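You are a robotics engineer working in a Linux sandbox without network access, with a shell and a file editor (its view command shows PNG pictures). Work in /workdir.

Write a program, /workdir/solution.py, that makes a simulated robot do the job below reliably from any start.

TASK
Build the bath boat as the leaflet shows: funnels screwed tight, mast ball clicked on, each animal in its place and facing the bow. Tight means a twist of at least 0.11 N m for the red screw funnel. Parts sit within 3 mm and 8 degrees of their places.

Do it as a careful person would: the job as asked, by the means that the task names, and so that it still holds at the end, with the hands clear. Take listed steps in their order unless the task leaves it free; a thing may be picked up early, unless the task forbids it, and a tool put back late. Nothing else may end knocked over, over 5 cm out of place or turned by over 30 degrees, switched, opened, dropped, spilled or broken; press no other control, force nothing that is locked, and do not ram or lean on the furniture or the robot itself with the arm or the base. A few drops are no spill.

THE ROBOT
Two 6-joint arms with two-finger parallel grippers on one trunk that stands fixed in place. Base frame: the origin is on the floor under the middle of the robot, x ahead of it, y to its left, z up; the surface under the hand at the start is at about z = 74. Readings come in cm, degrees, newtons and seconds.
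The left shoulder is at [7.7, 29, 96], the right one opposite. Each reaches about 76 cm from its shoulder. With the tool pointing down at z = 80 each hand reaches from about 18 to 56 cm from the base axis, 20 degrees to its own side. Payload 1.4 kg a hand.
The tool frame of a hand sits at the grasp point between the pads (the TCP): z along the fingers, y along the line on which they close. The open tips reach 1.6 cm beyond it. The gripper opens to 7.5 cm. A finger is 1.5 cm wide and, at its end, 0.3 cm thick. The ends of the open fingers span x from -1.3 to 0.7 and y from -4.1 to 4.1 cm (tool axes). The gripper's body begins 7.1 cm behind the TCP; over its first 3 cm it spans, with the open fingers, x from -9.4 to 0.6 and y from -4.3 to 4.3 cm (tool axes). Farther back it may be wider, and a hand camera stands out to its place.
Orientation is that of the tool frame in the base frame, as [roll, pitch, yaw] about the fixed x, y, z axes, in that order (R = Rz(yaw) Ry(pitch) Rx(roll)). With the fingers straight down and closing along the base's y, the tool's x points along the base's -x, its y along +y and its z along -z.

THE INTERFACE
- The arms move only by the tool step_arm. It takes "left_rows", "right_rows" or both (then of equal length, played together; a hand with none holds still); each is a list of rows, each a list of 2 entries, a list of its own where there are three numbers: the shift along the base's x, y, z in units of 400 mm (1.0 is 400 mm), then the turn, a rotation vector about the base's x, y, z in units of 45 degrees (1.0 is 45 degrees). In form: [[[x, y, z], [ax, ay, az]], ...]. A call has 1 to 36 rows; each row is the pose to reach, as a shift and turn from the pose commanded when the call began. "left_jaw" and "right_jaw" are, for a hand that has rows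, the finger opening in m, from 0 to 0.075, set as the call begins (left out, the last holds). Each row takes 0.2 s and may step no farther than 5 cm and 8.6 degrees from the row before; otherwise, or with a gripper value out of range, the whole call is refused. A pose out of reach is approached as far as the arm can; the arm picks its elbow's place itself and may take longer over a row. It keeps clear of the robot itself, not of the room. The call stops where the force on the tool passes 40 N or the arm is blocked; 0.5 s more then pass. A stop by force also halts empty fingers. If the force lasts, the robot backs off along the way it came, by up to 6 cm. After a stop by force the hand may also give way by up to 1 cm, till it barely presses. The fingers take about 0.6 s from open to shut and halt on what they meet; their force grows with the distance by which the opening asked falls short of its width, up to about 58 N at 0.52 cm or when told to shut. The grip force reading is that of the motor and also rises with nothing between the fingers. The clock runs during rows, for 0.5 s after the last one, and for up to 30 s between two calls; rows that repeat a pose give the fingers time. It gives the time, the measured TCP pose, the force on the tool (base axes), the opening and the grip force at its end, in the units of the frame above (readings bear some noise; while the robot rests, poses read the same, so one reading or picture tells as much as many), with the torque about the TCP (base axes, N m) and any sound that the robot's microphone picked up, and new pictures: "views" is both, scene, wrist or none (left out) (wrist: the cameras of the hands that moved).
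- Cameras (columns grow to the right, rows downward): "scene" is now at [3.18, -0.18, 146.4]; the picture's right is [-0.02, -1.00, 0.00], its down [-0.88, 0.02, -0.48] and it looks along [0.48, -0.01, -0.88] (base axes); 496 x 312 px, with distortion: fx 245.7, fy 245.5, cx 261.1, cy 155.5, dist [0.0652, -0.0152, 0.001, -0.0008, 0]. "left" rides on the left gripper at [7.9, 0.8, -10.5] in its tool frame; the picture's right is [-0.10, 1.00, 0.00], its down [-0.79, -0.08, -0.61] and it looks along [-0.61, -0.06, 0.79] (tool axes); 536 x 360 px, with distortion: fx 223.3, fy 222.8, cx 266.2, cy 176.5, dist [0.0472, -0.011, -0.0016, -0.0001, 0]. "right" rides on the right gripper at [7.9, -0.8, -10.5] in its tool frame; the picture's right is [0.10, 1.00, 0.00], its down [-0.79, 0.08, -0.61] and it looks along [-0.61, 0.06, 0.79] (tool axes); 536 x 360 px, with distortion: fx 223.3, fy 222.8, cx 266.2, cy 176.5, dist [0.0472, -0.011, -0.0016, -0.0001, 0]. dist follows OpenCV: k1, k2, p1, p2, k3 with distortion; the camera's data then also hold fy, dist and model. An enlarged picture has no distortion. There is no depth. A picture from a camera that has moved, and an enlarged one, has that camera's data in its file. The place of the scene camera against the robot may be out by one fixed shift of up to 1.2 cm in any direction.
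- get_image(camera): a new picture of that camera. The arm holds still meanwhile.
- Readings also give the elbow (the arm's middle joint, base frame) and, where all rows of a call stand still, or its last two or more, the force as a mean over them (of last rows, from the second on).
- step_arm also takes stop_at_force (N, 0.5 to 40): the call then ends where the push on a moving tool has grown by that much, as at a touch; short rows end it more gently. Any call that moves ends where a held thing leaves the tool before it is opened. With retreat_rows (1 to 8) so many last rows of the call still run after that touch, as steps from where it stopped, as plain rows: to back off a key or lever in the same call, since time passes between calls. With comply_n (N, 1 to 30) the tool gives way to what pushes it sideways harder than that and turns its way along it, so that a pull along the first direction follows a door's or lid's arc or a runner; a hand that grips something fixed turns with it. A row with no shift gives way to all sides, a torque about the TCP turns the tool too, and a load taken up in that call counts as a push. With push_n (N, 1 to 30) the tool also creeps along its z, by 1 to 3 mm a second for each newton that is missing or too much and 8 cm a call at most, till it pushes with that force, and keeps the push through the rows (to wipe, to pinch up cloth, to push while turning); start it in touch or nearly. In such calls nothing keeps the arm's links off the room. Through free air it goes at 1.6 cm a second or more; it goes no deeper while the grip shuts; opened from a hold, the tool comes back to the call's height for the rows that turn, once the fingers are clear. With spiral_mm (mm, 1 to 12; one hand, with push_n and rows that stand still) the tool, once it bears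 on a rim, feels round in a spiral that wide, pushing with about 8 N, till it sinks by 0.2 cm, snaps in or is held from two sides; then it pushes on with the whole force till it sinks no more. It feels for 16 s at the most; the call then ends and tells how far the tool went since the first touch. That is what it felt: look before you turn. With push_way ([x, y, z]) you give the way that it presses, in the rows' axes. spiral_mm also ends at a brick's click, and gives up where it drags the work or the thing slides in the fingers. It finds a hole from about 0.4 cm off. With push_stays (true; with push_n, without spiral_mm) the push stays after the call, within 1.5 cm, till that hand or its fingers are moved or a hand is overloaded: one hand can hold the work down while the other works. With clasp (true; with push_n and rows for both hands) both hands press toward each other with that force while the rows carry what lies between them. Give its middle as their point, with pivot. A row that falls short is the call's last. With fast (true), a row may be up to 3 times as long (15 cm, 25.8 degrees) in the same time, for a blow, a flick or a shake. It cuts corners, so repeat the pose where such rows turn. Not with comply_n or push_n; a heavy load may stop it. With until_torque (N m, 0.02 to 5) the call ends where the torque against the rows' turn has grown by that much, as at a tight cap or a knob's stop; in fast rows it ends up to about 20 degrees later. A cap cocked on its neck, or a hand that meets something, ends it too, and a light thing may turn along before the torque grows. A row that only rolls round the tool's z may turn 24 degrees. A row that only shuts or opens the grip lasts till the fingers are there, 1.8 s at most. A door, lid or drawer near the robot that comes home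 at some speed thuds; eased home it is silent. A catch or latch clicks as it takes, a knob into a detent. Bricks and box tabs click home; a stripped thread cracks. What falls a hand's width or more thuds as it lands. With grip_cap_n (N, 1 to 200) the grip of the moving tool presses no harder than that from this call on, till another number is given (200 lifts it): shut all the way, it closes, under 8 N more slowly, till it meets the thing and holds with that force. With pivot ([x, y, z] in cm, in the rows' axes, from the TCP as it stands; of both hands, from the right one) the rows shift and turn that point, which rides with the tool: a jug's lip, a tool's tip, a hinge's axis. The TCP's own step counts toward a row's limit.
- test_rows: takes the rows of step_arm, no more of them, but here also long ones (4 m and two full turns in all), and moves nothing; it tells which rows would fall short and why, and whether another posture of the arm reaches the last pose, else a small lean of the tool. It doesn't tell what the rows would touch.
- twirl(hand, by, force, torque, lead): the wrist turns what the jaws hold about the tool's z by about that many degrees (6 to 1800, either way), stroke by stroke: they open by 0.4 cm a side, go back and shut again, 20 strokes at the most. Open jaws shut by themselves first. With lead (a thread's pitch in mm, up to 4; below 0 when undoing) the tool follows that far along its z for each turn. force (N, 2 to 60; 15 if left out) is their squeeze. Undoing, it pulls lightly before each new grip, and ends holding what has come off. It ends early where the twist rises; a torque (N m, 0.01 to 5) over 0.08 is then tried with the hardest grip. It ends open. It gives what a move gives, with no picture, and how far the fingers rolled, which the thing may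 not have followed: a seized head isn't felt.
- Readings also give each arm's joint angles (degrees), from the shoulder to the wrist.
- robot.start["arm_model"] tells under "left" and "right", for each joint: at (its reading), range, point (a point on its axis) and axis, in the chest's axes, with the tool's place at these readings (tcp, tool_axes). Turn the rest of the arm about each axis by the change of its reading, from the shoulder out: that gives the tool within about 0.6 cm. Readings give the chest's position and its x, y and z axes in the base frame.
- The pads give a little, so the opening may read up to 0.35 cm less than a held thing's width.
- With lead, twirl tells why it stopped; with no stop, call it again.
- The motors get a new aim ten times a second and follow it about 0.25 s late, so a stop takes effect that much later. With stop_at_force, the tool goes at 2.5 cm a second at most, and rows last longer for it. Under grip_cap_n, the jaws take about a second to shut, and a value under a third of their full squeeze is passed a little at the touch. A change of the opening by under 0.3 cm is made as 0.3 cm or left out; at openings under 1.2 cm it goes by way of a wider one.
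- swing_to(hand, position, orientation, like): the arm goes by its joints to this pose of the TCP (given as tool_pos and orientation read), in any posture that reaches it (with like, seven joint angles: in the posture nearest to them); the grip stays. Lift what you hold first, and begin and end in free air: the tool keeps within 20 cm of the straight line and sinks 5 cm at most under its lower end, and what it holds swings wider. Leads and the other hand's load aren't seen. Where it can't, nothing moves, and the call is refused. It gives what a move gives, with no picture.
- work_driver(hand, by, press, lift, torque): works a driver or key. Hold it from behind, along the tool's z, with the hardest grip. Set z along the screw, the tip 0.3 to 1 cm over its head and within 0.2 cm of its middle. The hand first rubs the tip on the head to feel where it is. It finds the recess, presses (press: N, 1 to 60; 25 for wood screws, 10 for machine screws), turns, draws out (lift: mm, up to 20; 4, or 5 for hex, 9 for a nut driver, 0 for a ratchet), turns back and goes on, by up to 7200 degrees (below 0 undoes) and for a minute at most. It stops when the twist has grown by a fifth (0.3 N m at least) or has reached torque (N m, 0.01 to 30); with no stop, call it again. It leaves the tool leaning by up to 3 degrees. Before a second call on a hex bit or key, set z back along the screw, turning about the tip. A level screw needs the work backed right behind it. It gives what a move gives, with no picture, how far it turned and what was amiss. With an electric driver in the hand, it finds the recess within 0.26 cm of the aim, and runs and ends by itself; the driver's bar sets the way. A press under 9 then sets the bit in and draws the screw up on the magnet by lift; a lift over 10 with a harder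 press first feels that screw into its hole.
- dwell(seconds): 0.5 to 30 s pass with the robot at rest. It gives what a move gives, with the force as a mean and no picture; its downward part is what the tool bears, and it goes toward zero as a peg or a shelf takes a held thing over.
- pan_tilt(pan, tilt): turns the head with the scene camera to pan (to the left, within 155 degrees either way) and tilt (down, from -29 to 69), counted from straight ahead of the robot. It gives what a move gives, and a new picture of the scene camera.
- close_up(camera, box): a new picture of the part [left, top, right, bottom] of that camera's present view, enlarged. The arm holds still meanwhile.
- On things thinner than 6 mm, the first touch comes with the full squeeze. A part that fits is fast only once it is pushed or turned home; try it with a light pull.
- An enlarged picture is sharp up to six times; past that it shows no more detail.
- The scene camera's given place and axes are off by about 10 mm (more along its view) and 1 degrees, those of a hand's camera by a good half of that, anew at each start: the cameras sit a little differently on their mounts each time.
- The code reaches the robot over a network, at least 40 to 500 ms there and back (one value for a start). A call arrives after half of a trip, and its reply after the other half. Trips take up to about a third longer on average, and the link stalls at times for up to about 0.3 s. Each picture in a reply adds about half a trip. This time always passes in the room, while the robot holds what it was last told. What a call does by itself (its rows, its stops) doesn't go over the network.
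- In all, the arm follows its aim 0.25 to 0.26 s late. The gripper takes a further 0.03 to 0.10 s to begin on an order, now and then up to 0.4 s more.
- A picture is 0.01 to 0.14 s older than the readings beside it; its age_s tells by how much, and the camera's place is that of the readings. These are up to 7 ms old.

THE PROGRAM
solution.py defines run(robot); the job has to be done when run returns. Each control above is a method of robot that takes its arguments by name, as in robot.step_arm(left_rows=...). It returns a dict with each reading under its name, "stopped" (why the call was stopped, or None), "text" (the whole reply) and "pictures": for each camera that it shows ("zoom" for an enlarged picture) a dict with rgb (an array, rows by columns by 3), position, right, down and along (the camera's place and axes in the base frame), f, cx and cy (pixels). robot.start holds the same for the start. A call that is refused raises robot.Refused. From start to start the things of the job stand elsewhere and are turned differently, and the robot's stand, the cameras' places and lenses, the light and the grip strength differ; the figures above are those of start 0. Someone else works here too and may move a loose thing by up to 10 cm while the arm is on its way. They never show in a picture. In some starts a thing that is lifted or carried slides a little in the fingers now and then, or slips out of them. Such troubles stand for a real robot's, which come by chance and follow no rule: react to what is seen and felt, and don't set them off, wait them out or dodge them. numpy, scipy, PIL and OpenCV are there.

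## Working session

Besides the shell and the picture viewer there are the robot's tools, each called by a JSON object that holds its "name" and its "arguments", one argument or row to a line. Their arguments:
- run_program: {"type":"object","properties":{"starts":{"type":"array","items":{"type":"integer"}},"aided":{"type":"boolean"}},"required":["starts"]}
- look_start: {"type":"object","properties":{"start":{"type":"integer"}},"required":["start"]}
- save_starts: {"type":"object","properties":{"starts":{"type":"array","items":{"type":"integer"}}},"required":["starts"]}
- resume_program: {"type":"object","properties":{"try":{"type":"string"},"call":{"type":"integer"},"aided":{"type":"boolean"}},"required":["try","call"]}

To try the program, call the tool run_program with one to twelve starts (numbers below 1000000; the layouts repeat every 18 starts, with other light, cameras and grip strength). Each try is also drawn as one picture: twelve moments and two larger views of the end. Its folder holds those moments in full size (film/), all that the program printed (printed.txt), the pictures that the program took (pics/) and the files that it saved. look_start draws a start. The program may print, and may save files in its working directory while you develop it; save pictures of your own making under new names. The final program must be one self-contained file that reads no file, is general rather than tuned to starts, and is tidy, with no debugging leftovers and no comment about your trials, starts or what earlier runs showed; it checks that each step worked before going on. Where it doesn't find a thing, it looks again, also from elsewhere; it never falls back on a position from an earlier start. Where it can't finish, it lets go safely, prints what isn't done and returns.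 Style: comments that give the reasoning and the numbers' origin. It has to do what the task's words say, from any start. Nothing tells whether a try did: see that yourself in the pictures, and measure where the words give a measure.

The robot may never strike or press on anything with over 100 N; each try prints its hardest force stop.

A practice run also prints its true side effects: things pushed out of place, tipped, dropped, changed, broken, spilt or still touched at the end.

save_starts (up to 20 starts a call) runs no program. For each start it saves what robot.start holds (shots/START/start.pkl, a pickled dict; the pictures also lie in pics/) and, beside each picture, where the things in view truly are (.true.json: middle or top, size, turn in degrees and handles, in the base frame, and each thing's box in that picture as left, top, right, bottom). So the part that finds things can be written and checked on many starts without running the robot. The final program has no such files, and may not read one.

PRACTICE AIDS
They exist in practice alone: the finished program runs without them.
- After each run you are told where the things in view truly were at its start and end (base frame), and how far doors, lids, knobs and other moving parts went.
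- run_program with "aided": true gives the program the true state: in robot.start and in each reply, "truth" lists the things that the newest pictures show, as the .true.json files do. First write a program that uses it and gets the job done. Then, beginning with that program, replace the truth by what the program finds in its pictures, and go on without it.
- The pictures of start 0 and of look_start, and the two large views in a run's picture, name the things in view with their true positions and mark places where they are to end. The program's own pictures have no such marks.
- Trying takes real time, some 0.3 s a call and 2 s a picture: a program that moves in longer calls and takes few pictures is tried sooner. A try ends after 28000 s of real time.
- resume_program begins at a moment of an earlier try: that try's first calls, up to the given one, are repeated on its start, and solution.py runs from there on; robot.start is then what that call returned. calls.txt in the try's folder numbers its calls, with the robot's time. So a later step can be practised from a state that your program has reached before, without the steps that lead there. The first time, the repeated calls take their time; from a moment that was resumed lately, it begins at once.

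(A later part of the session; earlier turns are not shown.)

{"name": "run_program", "arguments": {
  "starts": [246,247,248,249,250,251,252,253,254,255,256,257]
}}

```text
start 246: the program ran to its end; ended at 2303 s after 1374 calls; force stops 0; side effects: none; picture: runs/044_start246/film.png
truly, at the start (base frame, cm): blue boat hull middle [66.4, -3.4, 80.1], turned 16.0 degrees; steel ballast bar middle [51.3, 12.4, 74.8], turned -159.0 degrees; red paddle wheel middle [42.7, 24.7, 76.1], turned -79.0 degrees; cream boat deck middle [38.5, -1.6, 75.4], turned -92.0 degrees; white boat cabin middle [61.6, 20.0, 76.0], turned -9.0 degrees; green cabin roof middle [42.6, 38.8, 74.5], turned 8.0 degrees; brown boat mast middle [44.5, -33.3, 80.3], turned -71.0 degrees; striped lifebuoy middle [48.7, -21.7, 74.6], turned 142.0 degrees; striped lifebuoy middle [53.2, -34.4, 74.6], turned 96.0 degrees; yellow pennant middle [51.0, -41.4, 75.5], turned 52.0 degrees; giraffe body middle [37.8, -33.8, 77.4], turned -84.0 degrees; giraffe head middle [67.9, -36.2, 75.8], turned -56.0 degrees; lion body middle [39.4, -26.2, 76.3], turned -48.0 degrees; lion head middle [60.3, -39.9, 75.8], turned -57.0 degrees; fox body middle [51.5, -48.0, 76.3], turned -21.0 degrees; fox head middle [60.9, -19.7, 75.7], turned 70.0 degrees
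truly, at the end (base frame, cm): blue boat hull middle [37.1, -1.6, 80.1], turned -98.0 degrees; red paddle wheel middle [39.1, 12.9, 77.3], turned -98.0 degrees; cream boat deck middle [36.7, -3.8, 79.9], turned -98.0 degrees; white boat cabin middle [37.9, 3.6, 81.9], turned -98.0 degrees; green cabin roof middle [37.9, 3.5, 84.4], turned -98.0 degrees; brown boat mast middle [36.0, -8.6, 85.2], turned -33.0 degrees; striped lifebuoy middle [36.0, -8.4, 81.1], turned 121.0 degrees; striped lifebuoy middle [36.1, -8.6, 82.3], turned -51.0 degrees; yellow pennant middle [36.3, -7.2, 88.9], turned -100.0 degrees; giraffe body middle [35.4, -13.4, 82.3], turned -98.0 degrees; giraffe head middle [35.3, -13.8, 86.7], turned -97.0 degrees; lion body middle [33.9, -3.5, 81.2], turned 172.0 degrees; lion head middle [33.9, -3.7, 84.5], turned -98.0 degrees; fox body middle [39.5, -4.3, 81.2], turned 81.0 degrees; fox head middle [39.5, -4.8, 84.4], turned -99.0 degrees; red screw funnel middle [38.2, 6.3, 86.7], turned 154.0 degrees
The boat is built.

start 247: the program ran to its end; ended at 2209 s after 1345 calls; force stops 0; side effects: none; picture: runs/044_start247/film.png
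truly, at the start (base frame, cm): blue boat hull middle [52.2, 3.7, 80.1], turned -87.0 degrees; steel ballast bar middle [37.3, 26.8, 74.8], turned -27.0 degrees; red paddle wheel middle [35.7, 35.7, 76.1], turned 179.0 degrees; cream boat deck middle [34.0, 4.5, 75.4], turned -100.0 degrees; white boat cabin middle [55.2, 31.2, 76.0], turned -94.0 degrees; green cabin roof middle [40.4, 53.4, 74.5], turned -163.0 degrees; brown boat mast middle [38.8, -34.1, 80.3], turned -91.0 degrees; striped lifebuoy middle [51.3, -20.5, 74.6], turned 78.0 degrees; striped lifebuoy middle [30.7, -23.1, 74.6], turned 178.0 degrees; yellow pennant middle [28.6, -38.9, 75.5], turned 5.0 degrees; giraffe body middle [30.0, -33.4, 77.4], turned 82.0 degrees; giraffe head middle [41.4, -17.7, 75.8], turned 11.0 degrees; lion body middle [71.3, -3.5, 76.3], turned -99.0 degrees; lion head middle [62.6, -28.4, 75.8], turned -5.0 degrees; fox body middle [40.6, -39.3, 76.3], turned 41.0 degrees; fox head middle [41.7, -27.9, 75.7], turned -128.0 degrees
truly, at the end (base frame, cm): blue boat hull middle [33.1, 0.4, 80.1], turned -89.0 degrees; red paddle wheel middle [32.9, 14.8, 77.3], turned 92.0 degrees; cream boat deck middle [33.1, -1.9, 79.9], turned -89.0 degrees; white boat cabin middle [32.9, 5.6, 81.9], turned 91.0 degrees; green cabin roof middle [33.0, 5.6, 84.4], turned 91.0 degrees; brown boat mast middle [33.3, -6.7, 85.2], turned -44.0 degrees; striped lifebuoy middle [33.2, -6.7, 82.3], turned 20.0 degrees; striped lifebuoy middle [33.4, -6.7, 81.1], turned 148.0 degrees; yellow pennant middle [33.3, -5.3, 88.9], turned -89.0 degrees; giraffe body middle [33.4, -11.6, 82.3], turned 2.0 degrees; giraffe head middle [33.5, -11.9, 86.7], turned -88.0 degrees; lion body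 middle [30.4, -2.1, 81.2], turned -178.0 degrees; lion head middle [30.4, -2.3, 84.5], turned -89.0 degrees; fox body middle [36.0, -2.0, 81.2], turned 1.0 degrees; fox head middle [36.0, -2.5, 84.4], turned -89.0 degrees; red screw funnel middle [33.0, 2.9, 86.7], turned 74.0 degrees
Looking and trying again, since something has been moved.
The boat is built.

start 248: the program ran to its end; ended at 2710 s after 1275 calls; force stops 0; side effects: none; picture: runs/044_start248/film.png
truly, at the start (base frame, cm): blue boat hull middle [58.7, 4.9, 80.1], turned -94.0 degrees; steel ballast bar middle [48.9, 37.7, 74.8], turned -88.0 degrees; red paddle wheel middle [40.1, 35.6, 76.1], turned 144.0 degrees; cream boat deck middle [42.8, 6.1, 75.4], turned -88.0 degrees; white boat cabin middle [68.8, 29.4, 76.0], turned -144.0 degrees; green cabin roof middle [40.2, 51.0, 74.5], turned 28.0 degrees; brown boat mast middle [38.8, -20.3, 80.3], turned -110.0 degrees; striped lifebuoy middle [31.8, -19.2, 74.6], turned 2.0 degrees; striped lifebuoy middle [54.1, -17.6, 74.6], turned 82.0 degrees; yellow pennant middle [36.4, -28.7, 75.5], turned 57.0 degrees; giraffe body middle [56.0, -42.3, 77.4], turned 51.0 degrees; giraffe head middle [56.8, -26.0, 75.8], turned 102.0 degrees; lion body middle [45.2, -18.4, 76.3], turned -163.0 degrees; lion head middle [34.1, -12.4, 75.8], turned 17.0 degrees; fox body middle [51.7, -34.6, 76.3], turned -98.0 degrees; fox head middle [61.7, -33.2, 75.7], turned -124.0 degrees
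truly, at the end (base frame, cm): blue boat hull middle [37.7, 4.6, 80.1], turned -90.0 degrees; red paddle wheel middle [37.9, 19.1, 77.3], turned 90.0 degrees; cream boat deck middle [37.8, 2.3, 79.9], turned -90.0 degrees; white boat cabin middle [37.8, 9.8, 81.9], turned 90.0 degrees; green cabin roof middle [37.8, 9.8, 84.4], turned -90.0 degrees; brown boat mast middle [37.8, -2.6, 85.2], turned -79.0 degrees; striped lifebuoy middle [37.7, -2.7, 81.1], turned -55.0 degrees; striped lifebuoy middle [37.8, -2.6, 82.3], turned 116.0 degrees; yellow pennant middle [37.6, -1.2, 88.9], turned -87.0 degrees; giraffe body middle [37.8, -7.4, 82.3], turned 90.0 degrees; giraffe head middle [56.8, -26.0, 75.8], turned 102.0 degrees; lion body middle [36.7, 1.6, 81.2], turned 80.0 degrees; lion head middle [34.1, -12.4, 75.8], turned 17.0 degrees; fox body middle [51.7, -34.6, 76.3], turned -98.0 degrees; fox head middle [61.7, -33.2, 75.7], turned -124.0 degrees; red screw funnel middle [37.8, 7.1, 86.7], turned 32.0 degrees
Looking and trying again, since the deck isn't where it was.
Looking and trying again, since the lion body isn't where it was put.
Looking and trying again, since the lion body is out of reach.
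Looking and trying again, since the lion body is out of reach.
Looking and trying again, since the lion body is out of reach.
Looking and trying again, since the lion body is out of reach.
Looking and trying again, since the lion body is out of reach.
Looking and trying again, since the lion body is out of reach.
Looking and trying again, since the lion body is out of reach.
Stopped: the lion body is out of reach. Not done: lion body, fox body, giraffe head, lion head, fox head.

start 249: the program ran to its end; ended at 2728 s after 1336 calls; force stops 0; side effects: none; picture: runs/044_start249/film.png
truly, at the start (base frame, cm): blue boat hull middle [53.8, 7.4, 80.1], turned -89.0 degrees; steel ballast bar middle [49.3, 47.1, 74.8], turned 123.0 degrees; red paddle wheel middle [36.1, 26.4, 76.1], turned 164.0 degrees; cream boat deck middle [38.6, 5.0, 75.4], turned -85.0 degrees; white boat cabin middle [64.5, 31.4, 76.0], turned 25.0 degrees; green cabin roof middle [49.3, 29.4, 74.5], turned -167.0 degrees; brown boat mast middle [40.0, -33.1, 80.3], turned -120.0 degrees; striped lifebuoy middle [69.7, 2.2, 74.6], turned 120.0 degrees; striped lifebuoy middle [43.6, -18.9, 74.6], turned 41.0 degrees; yellow pennant middle [67.3, -26.3, 75.5], turned 134.0 degrees; giraffe body middle [46.6, -25.3, 77.4], turned 90.0 degrees; giraffe head middle [57.1, -30.4, 75.8], turned -52.0 degrees; lion body middle [33.0, -29.7, 76.3], turned 13.0 degrees; lion head middle [33.5, -13.8, 75.8], turned -142.0 degrees; fox body middle [64.8, -15.2, 76.3], turned -10.0 degrees; fox head middle [65.0, 16.2, 75.7], turned 61.0 degrees
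truly, at the end (base frame, cm): blue boat hull middle [37.1, 4.5, 80.1], turned -98.0 degrees; red paddle wheel middle [39.2, 18.9, 77.3], turned 82.0 degrees; cream boat deck middle [36.8, 2.3, 79.9], turned -98.0 degrees; white boat cabin middle [37.9, 9.6, 81.9], turned -99.0 degrees; green cabin roof middle [37.9, 9.6, 84.4], turned 82.0 degrees; brown boat mast middle [36.0, -2.4, 85.2], turned -81.0 degrees; striped lifebuoy middle [35.9, -2.3, 82.3], turned -99.0 degrees; striped lifebuoy middle [35.9, -2.3, 81.1], turned -28.0 degrees; yellow pennant middle [36.3, -1.0, 88.9], turned -99.0 degrees; giraffe body middle [35.4, -7.3, 82.3], turned -8.0 degrees; giraffe head middle [35.3, -7.7, 86.7], turned -97.0 degrees; lion body middle [34.0, 2.6, 81.2], turned 172.0 degrees; lion head middle [33.9, 2.4, 84.5], turned -99.0 degrees; fox body middle [39.5, 1.9, 81.2], turned -98.0 degrees; fox head middle [39.5, 1.4, 84.4], turned -98.0 degrees; red screw funnel middle [38.2, 12.3, 86.7], turned 173.0 degrees
The boat is built.

start 250: the program ran to its end; ended at 2219 s after 1170 calls; force stops 0; side effects: none; picture: runs/044_start250/film.png
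truly, at the start (base frame, cm): blue boat hull middle [54.1, -5.2, 80.1], turned -90.0 degrees; steel ballast bar middle [35.4, 19.3, 74.8], turned 38.0 degrees; red paddle wheel middle [40.8, 35.2, 76.1], turned -158.0 degrees; cream boat deck middle [38.4, -3.0, 75.4], turned 97.0 degrees; white boat cabin middle [57.1, 25.5, 76.0], turned -111.0 degrees; green cabin roof middle [47.5, 20.6, 74.5], turned 82.0 degrees; brown boat mast middle [48.1, -40.6, 80.3], turned -117.0 degrees; striped lifebuoy middle [49.2, -26.9, 74.6], turned 74.0 degrees; striped lifebuoy middle [57.2, -48.7, 74.6], turned 29.0 degrees; yellow pennant middle [42.0, -26.1, 75.5], turned 120.0 degrees; giraffe body middle [42.3, -31.8, 77.4], turned 173.0 degrees; giraffe head middle [35.2, -43.3, 75.8], turned -109.0 degrees; lion body middle [66.7, -28.6, 76.3], turned 37.0 degrees; lion head middle [67.5, -21.4, 75.8], turned 36.0 degrees; fox body middle [48.7, -49.7, 76.3], turned 148.0 degrees; fox head middle [58.4, -26.3, 75.7], turned 118.0 degrees
truly, at the end (base frame, cm): blue boat hull middle [32.3, -1.0, 80.1], turned -94.0 degrees; red paddle wheel middle [33.4, 13.5, 77.3], turned 86.0 degrees; cream boat deck middle [32.2, -3.2, 79.9], turned -94.0 degrees; white boat cabin middle [32.7, 4.2, 81.9], turned -94.0 degrees; green cabin roof middle [32.8, 4.2, 84.4], turned 86.0 degrees; brown boat mast middle [31.9, -7.9, 85.2], turned -60.0 degrees; striped lifebuoy middle [31.9, -7.9, 81.1], turned 68.0 degrees; striped lifebuoy middle [31.9, -7.9, 82.3], turned 114.0 degrees; yellow pennant middle [32.0, -6.6, 88.9], turned -94.0 degrees; giraffe body middle [31.5, -12.9, 82.3], turned 85.0 degrees; giraffe head middle [35.2, -43.3, 75.8], turned -109.0 degrees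; lion body middle [66.7, -28.6, 76.3], turned 37.0 degrees; lion head middle [67.5, -21.4, 75.8], turned 36.0 degrees; fox body middle [48.7, -49.7, 76.3], turned 148.0 degrees; fox head middle [58.4, -26.3, 75.7], turned 118.0 degrees; red screw funnel middle [32.9, 6.9, 86.7], turned -101.0 degrees
Looking and trying again, since the left arm stopped short (stopped in row 7 (left hand): the held thing left the tool; the commanded pose is now the measured one).
Looking and trying again, since the ballast isn't in the fingers.
Looking and trying again, since the boat has been moved.
Looking and trying again, since the lion body is out of reach.
Looking and trying again, since the lion body is out of reach.
Looking and trying again, since the lion body is out of reach.
Looking and trying again, since the lion body is out of reach.
Looking and trying again, since the lion body is out of reach.
Looking and trying again, since the lion body is out of reach.
Looking and trying again, since the lion body is out of reach.
Looking and trying again, since the lion body is out of reach.
Stopped: the lion body is out of reach. Not done: lion body, fox body, giraffe head, lion head, fox head.

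start 251: the program ran to its end; ended at 2717 s after 1382 calls; force stops 0; side effects: none; picture: runs/044_start251/film.png
truly, at the start (base frame, cm): blue boat hull middle [55.3, -5.2, 80.1], turned -98.0 degrees; steel ballast bar middle [37.0, 23.7, 74.8], turned 107.0 degrees; red paddle wheel middle [47.4, 40.6, 76.1], turned 56.0 degrees; cream boat deck middle [36.3, -4.8, 75.4], turned -85.0 degrees; white boat cabin middle [54.5, 19.7, 76.0], turned 35.0 degrees; green cabin roof middle [43.9, 20.5, 74.5], turned -90.0 degrees; brown boat mast middle [45.4, -45.2, 80.3], turned -79.0 degrees; striped lifebuoy middle [30.5, -38.2, 74.6], turned 164.0 degrees; striped lifebuoy middle [54.7, -55.6, 74.6], turned 97.0 degrees; yellow pennant middle [38.1, -24.4, 75.5], turned 159.0 degrees; giraffe body middle [51.1, -41.5, 77.4], turned -37.0 degrees; giraffe head middle [56.5, -29.1, 75.8], turned -123.0 degrees; lion body middle [45.1, -52.0, 76.3], turned 139.0 degrees; lion head middle [38.1, -41.4, 75.8], turned 23.0 degrees; fox body middle [73.1, -35.0, 76.3], turned 179.0 degrees; fox head middle [76.2, -23.2, 75.7], turned -119.0 degrees
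truly, at the end (base frame, cm): blue boat hull middle [33.5, 0.4, 80.1], turned -93.0 degrees; red paddle wheel middle [34.5, 14.9, 77.3], turned -93.0 degrees; cream boat deck middle [33.4, -1.7, 79.9], turned -94.0 degrees; white boat cabin middle [33.8, 5.6, 81.9], turned -94.0 degrees; green cabin roof middle [33.9, 5.7, 84.4], turned -94.0 degrees; brown boat mast middle [33.2, -6.5, 85.2], turned -22.0 degrees; striped lifebuoy middle [33.2, -6.5, 81.1], turned 145.0 degrees; striped lifebuoy middle [33.3, -6.5, 82.3], turned 134.0 degrees; yellow pennant middle [33.2, -5.2, 88.9], turned -94.0 degrees; giraffe body middle [32.9, -11.5, 82.3], turned -94.0 degrees; giraffe head middle [32.9, -11.8, 86.7], turned -93.0 degrees; lion body middle [30.6, -1.7, 81.2], turned -93.0 degrees; lion head middle [30.6, -1.9, 84.5], turned -93.0 degrees; fox body middle [36.2, -2.0, 81.2], turned 177.0 degrees; fox head middle [36.2, -2.5, 84.4], turned -93.0 degrees; red screw funnel middle [34.0, 8.4, 86.7], turned 89.0 degrees
The boat is built.

start 252: the program ran to its end; ended at 2554 s after 1354 calls; force stops 0; side effects: none; picture: runs/044_start252/film.png
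truly, at the start (base frame, cm): blue boat hull middle [51.8, -2.7, 80.1], turned -97.0 degrees; steel ballast bar middle [49.9, 30.5, 74.8], turned -75.0 degrees; red paddle wheel middle [24.3, 23.5, 76.1], turned 135.0 degrees; cream boat deck middle [28.9, -2.5, 75.4], turned 102.0 degrees; white boat cabin middle [48.1, 40.9, 76.0], turned 56.0 degrees; green cabin roof middle [36.1, 32.1, 74.5], turned -123.0 degrees; brown boat mast middle [43.3, -48.2, 80.3], turned -65.0 degrees; striped lifebuoy middle [33.2, -48.1, 74.6], turned 124.0 degrees; striped lifebuoy middle [39.0, -42.7, 74.6], turned 176.0 degrees; yellow pennant middle [49.4, -34.1, 75.5], turned -26.0 degrees; giraffe body middle [49.1, -25.3, 77.4], turned -117.0 degrees; giraffe head middle [23.9, -24.6, 75.8], turned -31.0 degrees; lion body middle [33.7, -29.8, 76.3], turned -132.0 degrees; lion head middle [22.2, -31.6, 75.8], turned -106.0 degrees; fox body middle [45.3, -41.5, 76.3], turned -164.0 degrees; fox head middle [66.9, -38.8, 75.7], turned 4.0 degrees
truly, at the end (base frame, cm): blue boat hull middle [34.7, -0.3, 80.1], turned -97.0 degrees; red paddle wheel middle [36.2, 14.3, 77.3], turned -97.0 degrees; cream boat deck middle [34.4, -2.4, 79.9], turned -97.0 degrees; white boat cabin middle [35.3, 5.0, 81.9], turned -97.0 degrees; green cabin roof middle [35.4, 5.0, 84.4], turned 83.0 degrees; brown boat mast middle [33.9, -7.2, 85.2], turned 3.0 degrees; striped lifebuoy middle [34.0, -7.2, 81.1], turned 120.0 degrees; striped lifebuoy middle [33.9, -7.2, 82.3], turned 171.0 degrees; yellow pennant middle [34.1, -5.8, 88.9], turned -96.0 degrees; giraffe body middle [33.3, -12.1, 82.3], turned 174.0 degrees; giraffe head middle [33.3, -12.5, 86.7], turned -97.0 degrees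; lion body middle [31.7, -2.2, 81.2], turned 173.0 degrees; lion head middle [31.7, -2.4, 84.5], turned -96.0 degrees; fox body middle [37.3, -2.9, 81.2], turned -97.0 degrees; fox head middle [37.2, -3.4, 84.4], turned -97.0 degrees; red screw funnel middle [35.7, 7.6, 86.7], turned 35.0 degrees
Looking and trying again, since the fox body isn't where it was.
The boat is built.

start 253: the program ran to its end; ended at 2911 s after 1410 calls; force stops 0; side effects: none; picture: runs/044_start253/film.png
truly, at the start (base frame, cm): blue boat hull middle [64.5, -5.6, 80.1], turned 11.0 degrees; steel ballast bar middle [60.0, 19.1, 74.8], turned 126.0 degrees; red paddle wheel middle [49.1, 41.6, 76.1], turned 153.0 degrees; cream boat deck middle [35.4, -7.0, 75.4], turned -91.0 degrees; white boat cabin middle [37.1, 18.9, 76.0], turned -28.0 degrees; green cabin roof middle [50.2, 23.2, 74.5], turned -130.0 degrees; brown boat mast middle [32.4, -33.8, 80.3], turned -82.0 degrees; striped lifebuoy middle [36.1, -44.2, 74.6], turned 106.0 degrees; yellow pennant middle [51.4, -24.5, 75.5], turned 179.0 degrees; giraffe head middle [47.2, -49.6, 75.8], turned -119.0 degrees; lion body middle [71.9, -22.8, 76.3], turned -42.0 degrees; lion head middle [44.1, -39.5, 75.8], turned -35.0 degrees; fox body middle [44.5, -25.1, 76.3], turned -58.0 degrees; fox head middle [51.6, 11.4, 75.7], turned 6.0 degrees; red screw funnel middle [45.5, 7.9, 75.8], turned -110.0 degrees; red screw funnel middle [62.1, 39.0, 75.8], turned -22.0 degrees
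truly, at the end (base frame, cm): blue boat hull middle [33.7, -3.4, 80.1], turned -92.0 degrees; red paddle wheel middle [34.2, 11.1, 77.3], turned 88.0 degrees; cream boat deck middle [33.7, -5.7, 79.9], turned -92.0 degrees; white boat cabin middle [34.0, 1.8, 81.9], turned -92.0 degrees; green cabin roof middle [34.0, 1.8, 84.4], turned 88.0 degrees; brown boat mast middle [33.4, -10.5, 85.2], turned -35.0 degrees; striped lifebuoy middle [33.4, -10.3, 81.1], turned 71.0 degrees; striped lifebuoy middle [33.4, -10.3, 82.3], turned 149.0 degrees; yellow pennant middle [33.5, -9.1, 88.9], turned -90.0 degrees; giraffe body middle [33.3, -15.4, 82.3], turned 89.0 degrees; giraffe head middle [33.3, -15.8, 86.7], turned -91.0 degrees; lion body middle [30.8, -5.8, 81.2], turned 178.0 degrees; lion head middle [30.9, -5.9, 84.5], turned -92.0 degrees; fox body middle [36.5, -6.0, 81.2], turned -91.0 degrees; fox head middle [36.5, -6.5, 84.4], turned -91.0 degrees; red screw funnel middle [33.8, -0.9, 86.7], turned -61.0 degrees
Looking and trying again, since something has been moved.
Looking and trying again, since the pennant doesn't point aft.
The boat is built.

start 254: the program ran to its end; ended at 2211 s after 1354 calls; force stops 0; side effects: none; picture: runs/044_start254/film.png
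truly, at the start (base frame, cm): blue boat hull middle [51.8, -6.9, 80.1], turned -94.0 degrees; steel ballast bar middle [27.6, 24.1, 74.8], turned -97.0 degrees; red paddle wheel middle [54.2, 29.1, 76.1], turned -40.0 degrees; cream boat deck middle [35.4, -5.9, 75.4], turned -82.0 degrees; white boat cabin middle [33.8, 32.5, 76.0], turned -16.0 degrees; green cabin roof middle [37.1, 21.5, 74.5], turned 35.0 degrees; brown boat mast middle [39.4, -37.2, 80.3], turned -83.0 degrees; striped lifebuoy middle [38.8, -43.4, 74.6], turned 113.0 degrees; striped lifebuoy middle [66.0, -27.5, 74.6], turned -107.0 degrees; yellow pennant middle [37.1, -31.1, 75.5], turned -140.0 degrees; giraffe body middle [45.5, -45.0, 77.4], turned -128.0 degrees; giraffe head middle [48.1, -57.9, 75.8], turned 165.0 degrees; lion body middle [48.4, -28.3, 76.3], turned 144.0 degrees; lion head middle [68.5, -35.1, 75.8], turned 3.0 degrees; fox body middle [51.2, -34.5, 76.3], turned 91.0 degrees; fox head middle [28.6, -41.1, 75.7], turned 52.0 degrees
truly, at the end (base frame, cm): blue boat hull middle [35.4, -1.5, 80.1], turned -95.0 degrees; red paddle wheel middle [36.5, 12.9, 77.3], turned -95.0 degrees; cream boat deck middle [35.2, -3.8, 79.9], turned -95.0 degrees; white boat cabin middle [35.9, 3.7, 81.9], turned -95.0 degrees; green cabin roof middle [35.9, 3.7, 84.4], turned -95.0 degrees; brown boat mast middle [34.7, -8.6, 85.2], turned -27.0 degrees; striped lifebuoy middle [34.7, -8.6, 81.1], turned 156.0 degrees; striped lifebuoy middle [34.8, -8.5, 82.3], turned -68.0 degrees; yellow pennant middle [34.8, -7.3, 88.9], turned -93.0 degrees; giraffe body middle [34.3, -13.5, 82.3], turned 175.0 degrees; giraffe head middle [34.3, -13.9, 86.7], turned -96.0 degrees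; lion body middle [32.4, -3.7, 81.2], turned 176.0 degrees; lion head middle [32.5, -3.8, 84.5], turned -94.0 degrees; fox body middle [37.9, -4.1, 81.2], turned -5.0 degrees; fox head middle [37.9, -4.6, 84.4], turned -96.0 degrees; red screw funnel middle [35.6, 1.0, 86.7], turned 70.0 degrees
Looking and trying again, since the pennant doesn't point aft.
The boat is built.

start 255: the program ran to its end; ended at 2355 s after 1469 calls; force stops 0; side effects: none; picture: runs/044_start255/film.png
truly, at the start (base frame, cm): blue boat hull middle [60.9, -5.7, 80.1], turned -82.0 degrees; steel ballast bar middle [65.2, 35.8, 74.8], turned 32.0 degrees; red paddle wheel middle [64.0, 25.9, 76.1], turned -119.0 degrees; cream boat deck middle [43.2, -6.0, 75.4], turned -83.0 degrees; white boat cabin middle [54.8, 41.0, 76.0], turned -131.0 degrees; green cabin roof middle [52.1, 20.6, 74.5], turned 102.0 degrees; brown boat mast middle [51.6, -41.7, 80.3], turned -116.0 degrees; striped lifebuoy middle [47.1, -24.8, 74.6], turned -173.0 degrees; striped lifebuoy middle [71.0, -46.4, 74.6], turned -52.0 degrees; yellow pennant middle [39.1, -43.1, 75.5], turned 54.0 degrees; giraffe body middle [54.0, -36.4, 77.4], turned -10.0 degrees; giraffe head middle [73.5, -33.0, 75.8], turned 20.0 degrees; lion body middle [63.3, -31.3, 76.3], turned -92.0 degrees; lion head middle [55.0, -30.3, 75.8], turned -4.0 degrees; fox body middle [40.6, -29.8, 76.3], turned -96.0 degrees; fox head middle [49.3, -30.0, 75.7], turned 175.0 degrees
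truly, at the end (base frame, cm): blue boat hull middle [39.0, 1.3, 80.1], turned -109.0 degrees; red paddle wheel middle [43.5, 15.1, 77.3], turned 71.0 degrees; cream boat deck middle [38.4, -0.9, 79.9], turned -108.0 degrees; white boat cabin middle [40.7, 6.3, 81.9], turned 70.0 degrees; green cabin roof middle [40.7, 6.2, 84.4], turned 71.0 degrees; brown boat mast middle [36.8, -5.5, 85.2], turned 5.0 degrees; striped lifebuoy middle [36.7, -5.6, 81.1], turned 79.0 degrees; striped lifebuoy middle [36.9, -5.6, 82.3], turned 100.0 degrees; yellow pennant middle [37.2, -4.2, 88.9], turned -107.0 degrees; giraffe body middle [35.3, -10.2, 82.3], turned -18.0 degrees; giraffe head middle [35.2, -10.6, 86.7], turned -108.0 degrees; lion body middle [35.6, -0.2, 81.2], turned 162.0 degrees; lion head middle [35.6, -0.3, 84.5], turned -108.0 degrees; fox body middle [41.0, -1.9, 81.2], turned -108.0 degrees; fox head middle [40.9, -2.4, 84.4], turned -108.0 degrees; red screw funnel middle [41.5, 8.8, 86.7], turned 163.0 degrees
Looking and trying again, since the cabin isn't where it was.
Looking and trying again, since the boat has been moved.
The boat is built.

start 256: the program ran to its end; ended at 2131 s after 1331 calls; force stops 0; side effects: none; picture: runs/044_start256/film.png
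truly, at the start (base frame, cm): blue boat hull middle [64.1, 3.7, 80.1], turned -180.0 degrees; steel ballast bar middle [68.1, 32.7, 74.8], turned 60.0 degrees; red paddle wheel middle [33.9, 26.0, 76.1], turned -10.0 degrees; cream boat deck middle [38.8, 5.0, 75.4], turned -90.0 degrees; white boat cabin middle [60.1, 24.2, 76.0], turned -25.0 degrees; green cabin roof middle [49.4, 39.8, 74.5], turned -65.0 degrees; brown boat mast middle [37.2, -20.9, 80.3], turned -104.0 degrees; striped lifebuoy middle [35.7, -35.4, 74.6], turned -80.0 degrees; yellow pennant middle [61.3, -40.1, 75.5], turned 52.0 degrees; giraffe body middle [49.8, -10.4, 77.4], turned -150.0 degrees; giraffe head middle [44.0, -22.4, 75.8], turned -167.0 degrees; lion body middle [50.2, -43.5, 76.3], turned -132.0 degrees; lion head middle [45.4, -15.8, 75.8], turned -169.0 degrees; fox body middle [62.4, -9.2, 76.3], turned -78.0 degrees; fox head middle [61.4, -16.6, 75.7], turned -100.0 degrees; red screw funnel middle [49.8, 50.9, 75.8], turned 128.0 degrees
truly, at the end (base frame, cm): blue boat hull middle [35.0, -0.1, 80.1], turned -98.0 degrees; red paddle wheel middle [37.0, 14.3, 77.3], turned -98.0 degrees; cream boat deck middle [34.7, -2.3, 79.9], turned -98.0 degrees; white boat cabin middle [35.7, 5.1, 81.9], turned -98.0 degrees; green cabin roof middle [35.7, 5.1, 84.4], turned -98.0 degrees; brown boat mast middle [33.9, -7.1, 85.2], turned -80.0 degrees; striped lifebuoy middle [33.8, -7.0, 81.1], turned -83.0 degrees; striped lifebuoy middle [34.0, -6.9, 82.3], turned 112.0 degrees; yellow pennant middle [34.1, -5.8, 88.9], turned -96.0 degrees; giraffe body middle [33.3, -12.0, 82.3], turned 172.0 degrees; giraffe head middle [33.2, -12.4, 86.7], turned -98.0 degrees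; lion body middle [31.9, -2.1, 81.2], turned -8.0 degrees; lion head middle [31.9, -2.3, 84.5], turned -97.0 degrees; fox body middle [37.5, -2.8, 81.2], turned -98.0 degrees; fox head middle [37.5, -3.3, 84.4], turned -97.0 degrees; red screw funnel middle [36.1, 7.8, 86.7], turned 133.0 degrees
The boat is built.

start 257: the program ran to its end; ended at 2539 s after 1445 calls; force stops 0; side effects: none; picture: runs/044_start257/film.png
truly, at the start (base frame, cm): blue boat hull middle [52.9, 5.1, 80.1], turned -91.0 degrees; steel ballast bar middle [35.3, 24.9, 74.8], turned 69.0 degrees; red paddle wheel middle [36.4, 34.7, 76.1], turned -117.0 degrees; cream boat deck middle [38.0, 5.0, 75.4], turned -87.0 degrees; white boat cabin middle [64.3, 19.5, 76.0], turned 102.0 degrees; green cabin roof middle [57.2, 32.1, 74.5], turned 80.0 degrees; brown boat mast middle [32.5, -23.5, 80.3], turned -77.0 degrees; striped lifebuoy middle [59.0, -29.3, 74.6], turned -159.0 degrees; striped lifebuoy middle [56.8, -18.2, 74.6], turned 106.0 degrees; yellow pennant middle [39.6, -36.6, 75.5], turned 158.0 degrees; giraffe body middle [66.6, 2.9, 77.4], turned 78.0 degrees; giraffe head middle [63.8, -19.8, 75.8], turned -74.0 degrees; lion body middle [48.5, -31.5, 76.3], turned -162.0 degrees; lion head middle [70.1, -3.8, 75.8], turned 159.0 degrees; fox body middle [37.5, -12.9, 76.3], turned -115.0 degrees; fox head middle [39.2, -18.8, 75.7], turned 162.0 degrees
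truly, at the end (base frame, cm): blue boat hull middle [34.5, 5.6, 80.1], turned -91.0 degrees; red paddle wheel middle [34.8, 20.1, 77.3], turned 88.0 degrees; cream boat deck middle [34.5, 3.3, 79.9], turned -91.0 degrees; white boat cabin middle [34.6, 10.8, 81.9], turned 89.0 degrees; green cabin roof middle [34.7, 10.8, 84.4], turned 89.0 degrees; brown boat mast middle [34.5, -1.4, 85.2], turned -50.0 degrees; striped lifebuoy middle [34.5, -1.4, 82.3], turned -130.0 degrees; striped lifebuoy middle [34.4, -1.3, 81.1], turned -75.0 degrees; yellow pennant middle [34.6, -0.1, 88.9], turned -91.0 degrees; giraffe body middle [34.4, -6.4, 82.3], turned -1.0 degrees; giraffe head middle [34.4, -6.8, 86.7], turned -90.0 degrees; lion body middle [31.7, 3.3, 81.2], turned -90.0 degrees; lion head middle [31.7, 3.1, 84.5], turned -90.0 degrees; fox body middle [37.3, 3.2, 81.2], turned -91.0 degrees; fox head middle [37.4, 2.8, 84.4], turned -91.0 degrees; red screw funnel middle [34.7, 13.5, 86.7], turned -68.0 degrees
Looking and trying again, since a funnel doesn't get tight.
The boat is built.
```

```bash
cd /workdir && ls runs/044_start248 runs/044_start250 && ls runs/044_start250/pics | wc -l && tail -120 runs/044_start250/calls.txt | cut -c1-200 | head -70
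```

```text
runs/044_start248:
calls.txt
film
film.png
pics
printed.txt
solution.py

runs/044_start250:
calls.txt
film
film.png
pics
printed.txt
solution.py
1212
1051 1890.9 s step_arm
1052 1892.5 s step_arm
1053 1894.8 s step_arm
1054 1895.2 s get_image
1055 1895.6 s close_up
1056 1896.0 s get_image
1057 1896.4 s close_up
1058 1902.3 s step_arm
1059 1902.6 s close_up
1060 1909.5 s step_arm
1061 1913.4 s step_arm
1062 1915.0 s step_arm
1063 1917.4 s step_arm
1064 1917.7 s close_up
1065 1920.2 s step_arm
1066 1921.7 s step_arm
1067 1924.2 s step_arm
1068 1926.2 s step_arm
1069 1928.4 s step_arm
1070 1928.7 s get_image
1071 1929.1 s close_up
1072 1929.5 s close_up
1073 1936.1 s step_arm
1074 1938.5 s step_arm
1075 1943.5 s step_arm
1076 1945.9 s step_arm
1077 1946.1 s get_image
1078 1946.5 s close_up
1079 1946.9 s get_image
1080 1947.2 s close_up
1081 1950.4 s step_arm
1082 1950.6 s get_image
1083 1951.0 s close_up
1084 1951.4 s get_image
1085 1952.0 s close_up
1086 1955.2 s step_arm
1087 1955.4 s get_image
1088 1955.8 s close_up
1089 1956.2 s get_image
1090 1956.6 s close_up
1091 1959.8 s step_arm
1092 1960.1 s get_image
1093 1960.4 s close_up
1094 1960.8 s get_image
1095 1961.2 s close_up
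1096 1964.3 s step_arm
1097 1964.5 s get_image
1098 1964.9 s close_up
1099 1965.3 s get_image
1100 1965.7 s close_up
1101 1968.8 s step_arm
1102 1969.1 s get_image
1103 1969.5 s close_up
1104 1969.9 s get_image
1105 1970.2 s close_up
1106 1973.3 s step_arm
1107 1973.6 s get_image
1108 1973.9 s close_up
1109 1974.3 s get_image
1110 1974.8 s close_up
1111 1976.9 s step_arm
1112 1978.2 s step_arm
1113 1979.6 s step_arm
1114 1980.9 s step_arm
1115 1982.3 s step_arm
1116 1983.7 s step_arm
1117 1985.5 s step_arm
1118 1987.0 s step_arm
1119 1989.2 s step_arm
1120 1994.0 s step_arm
```

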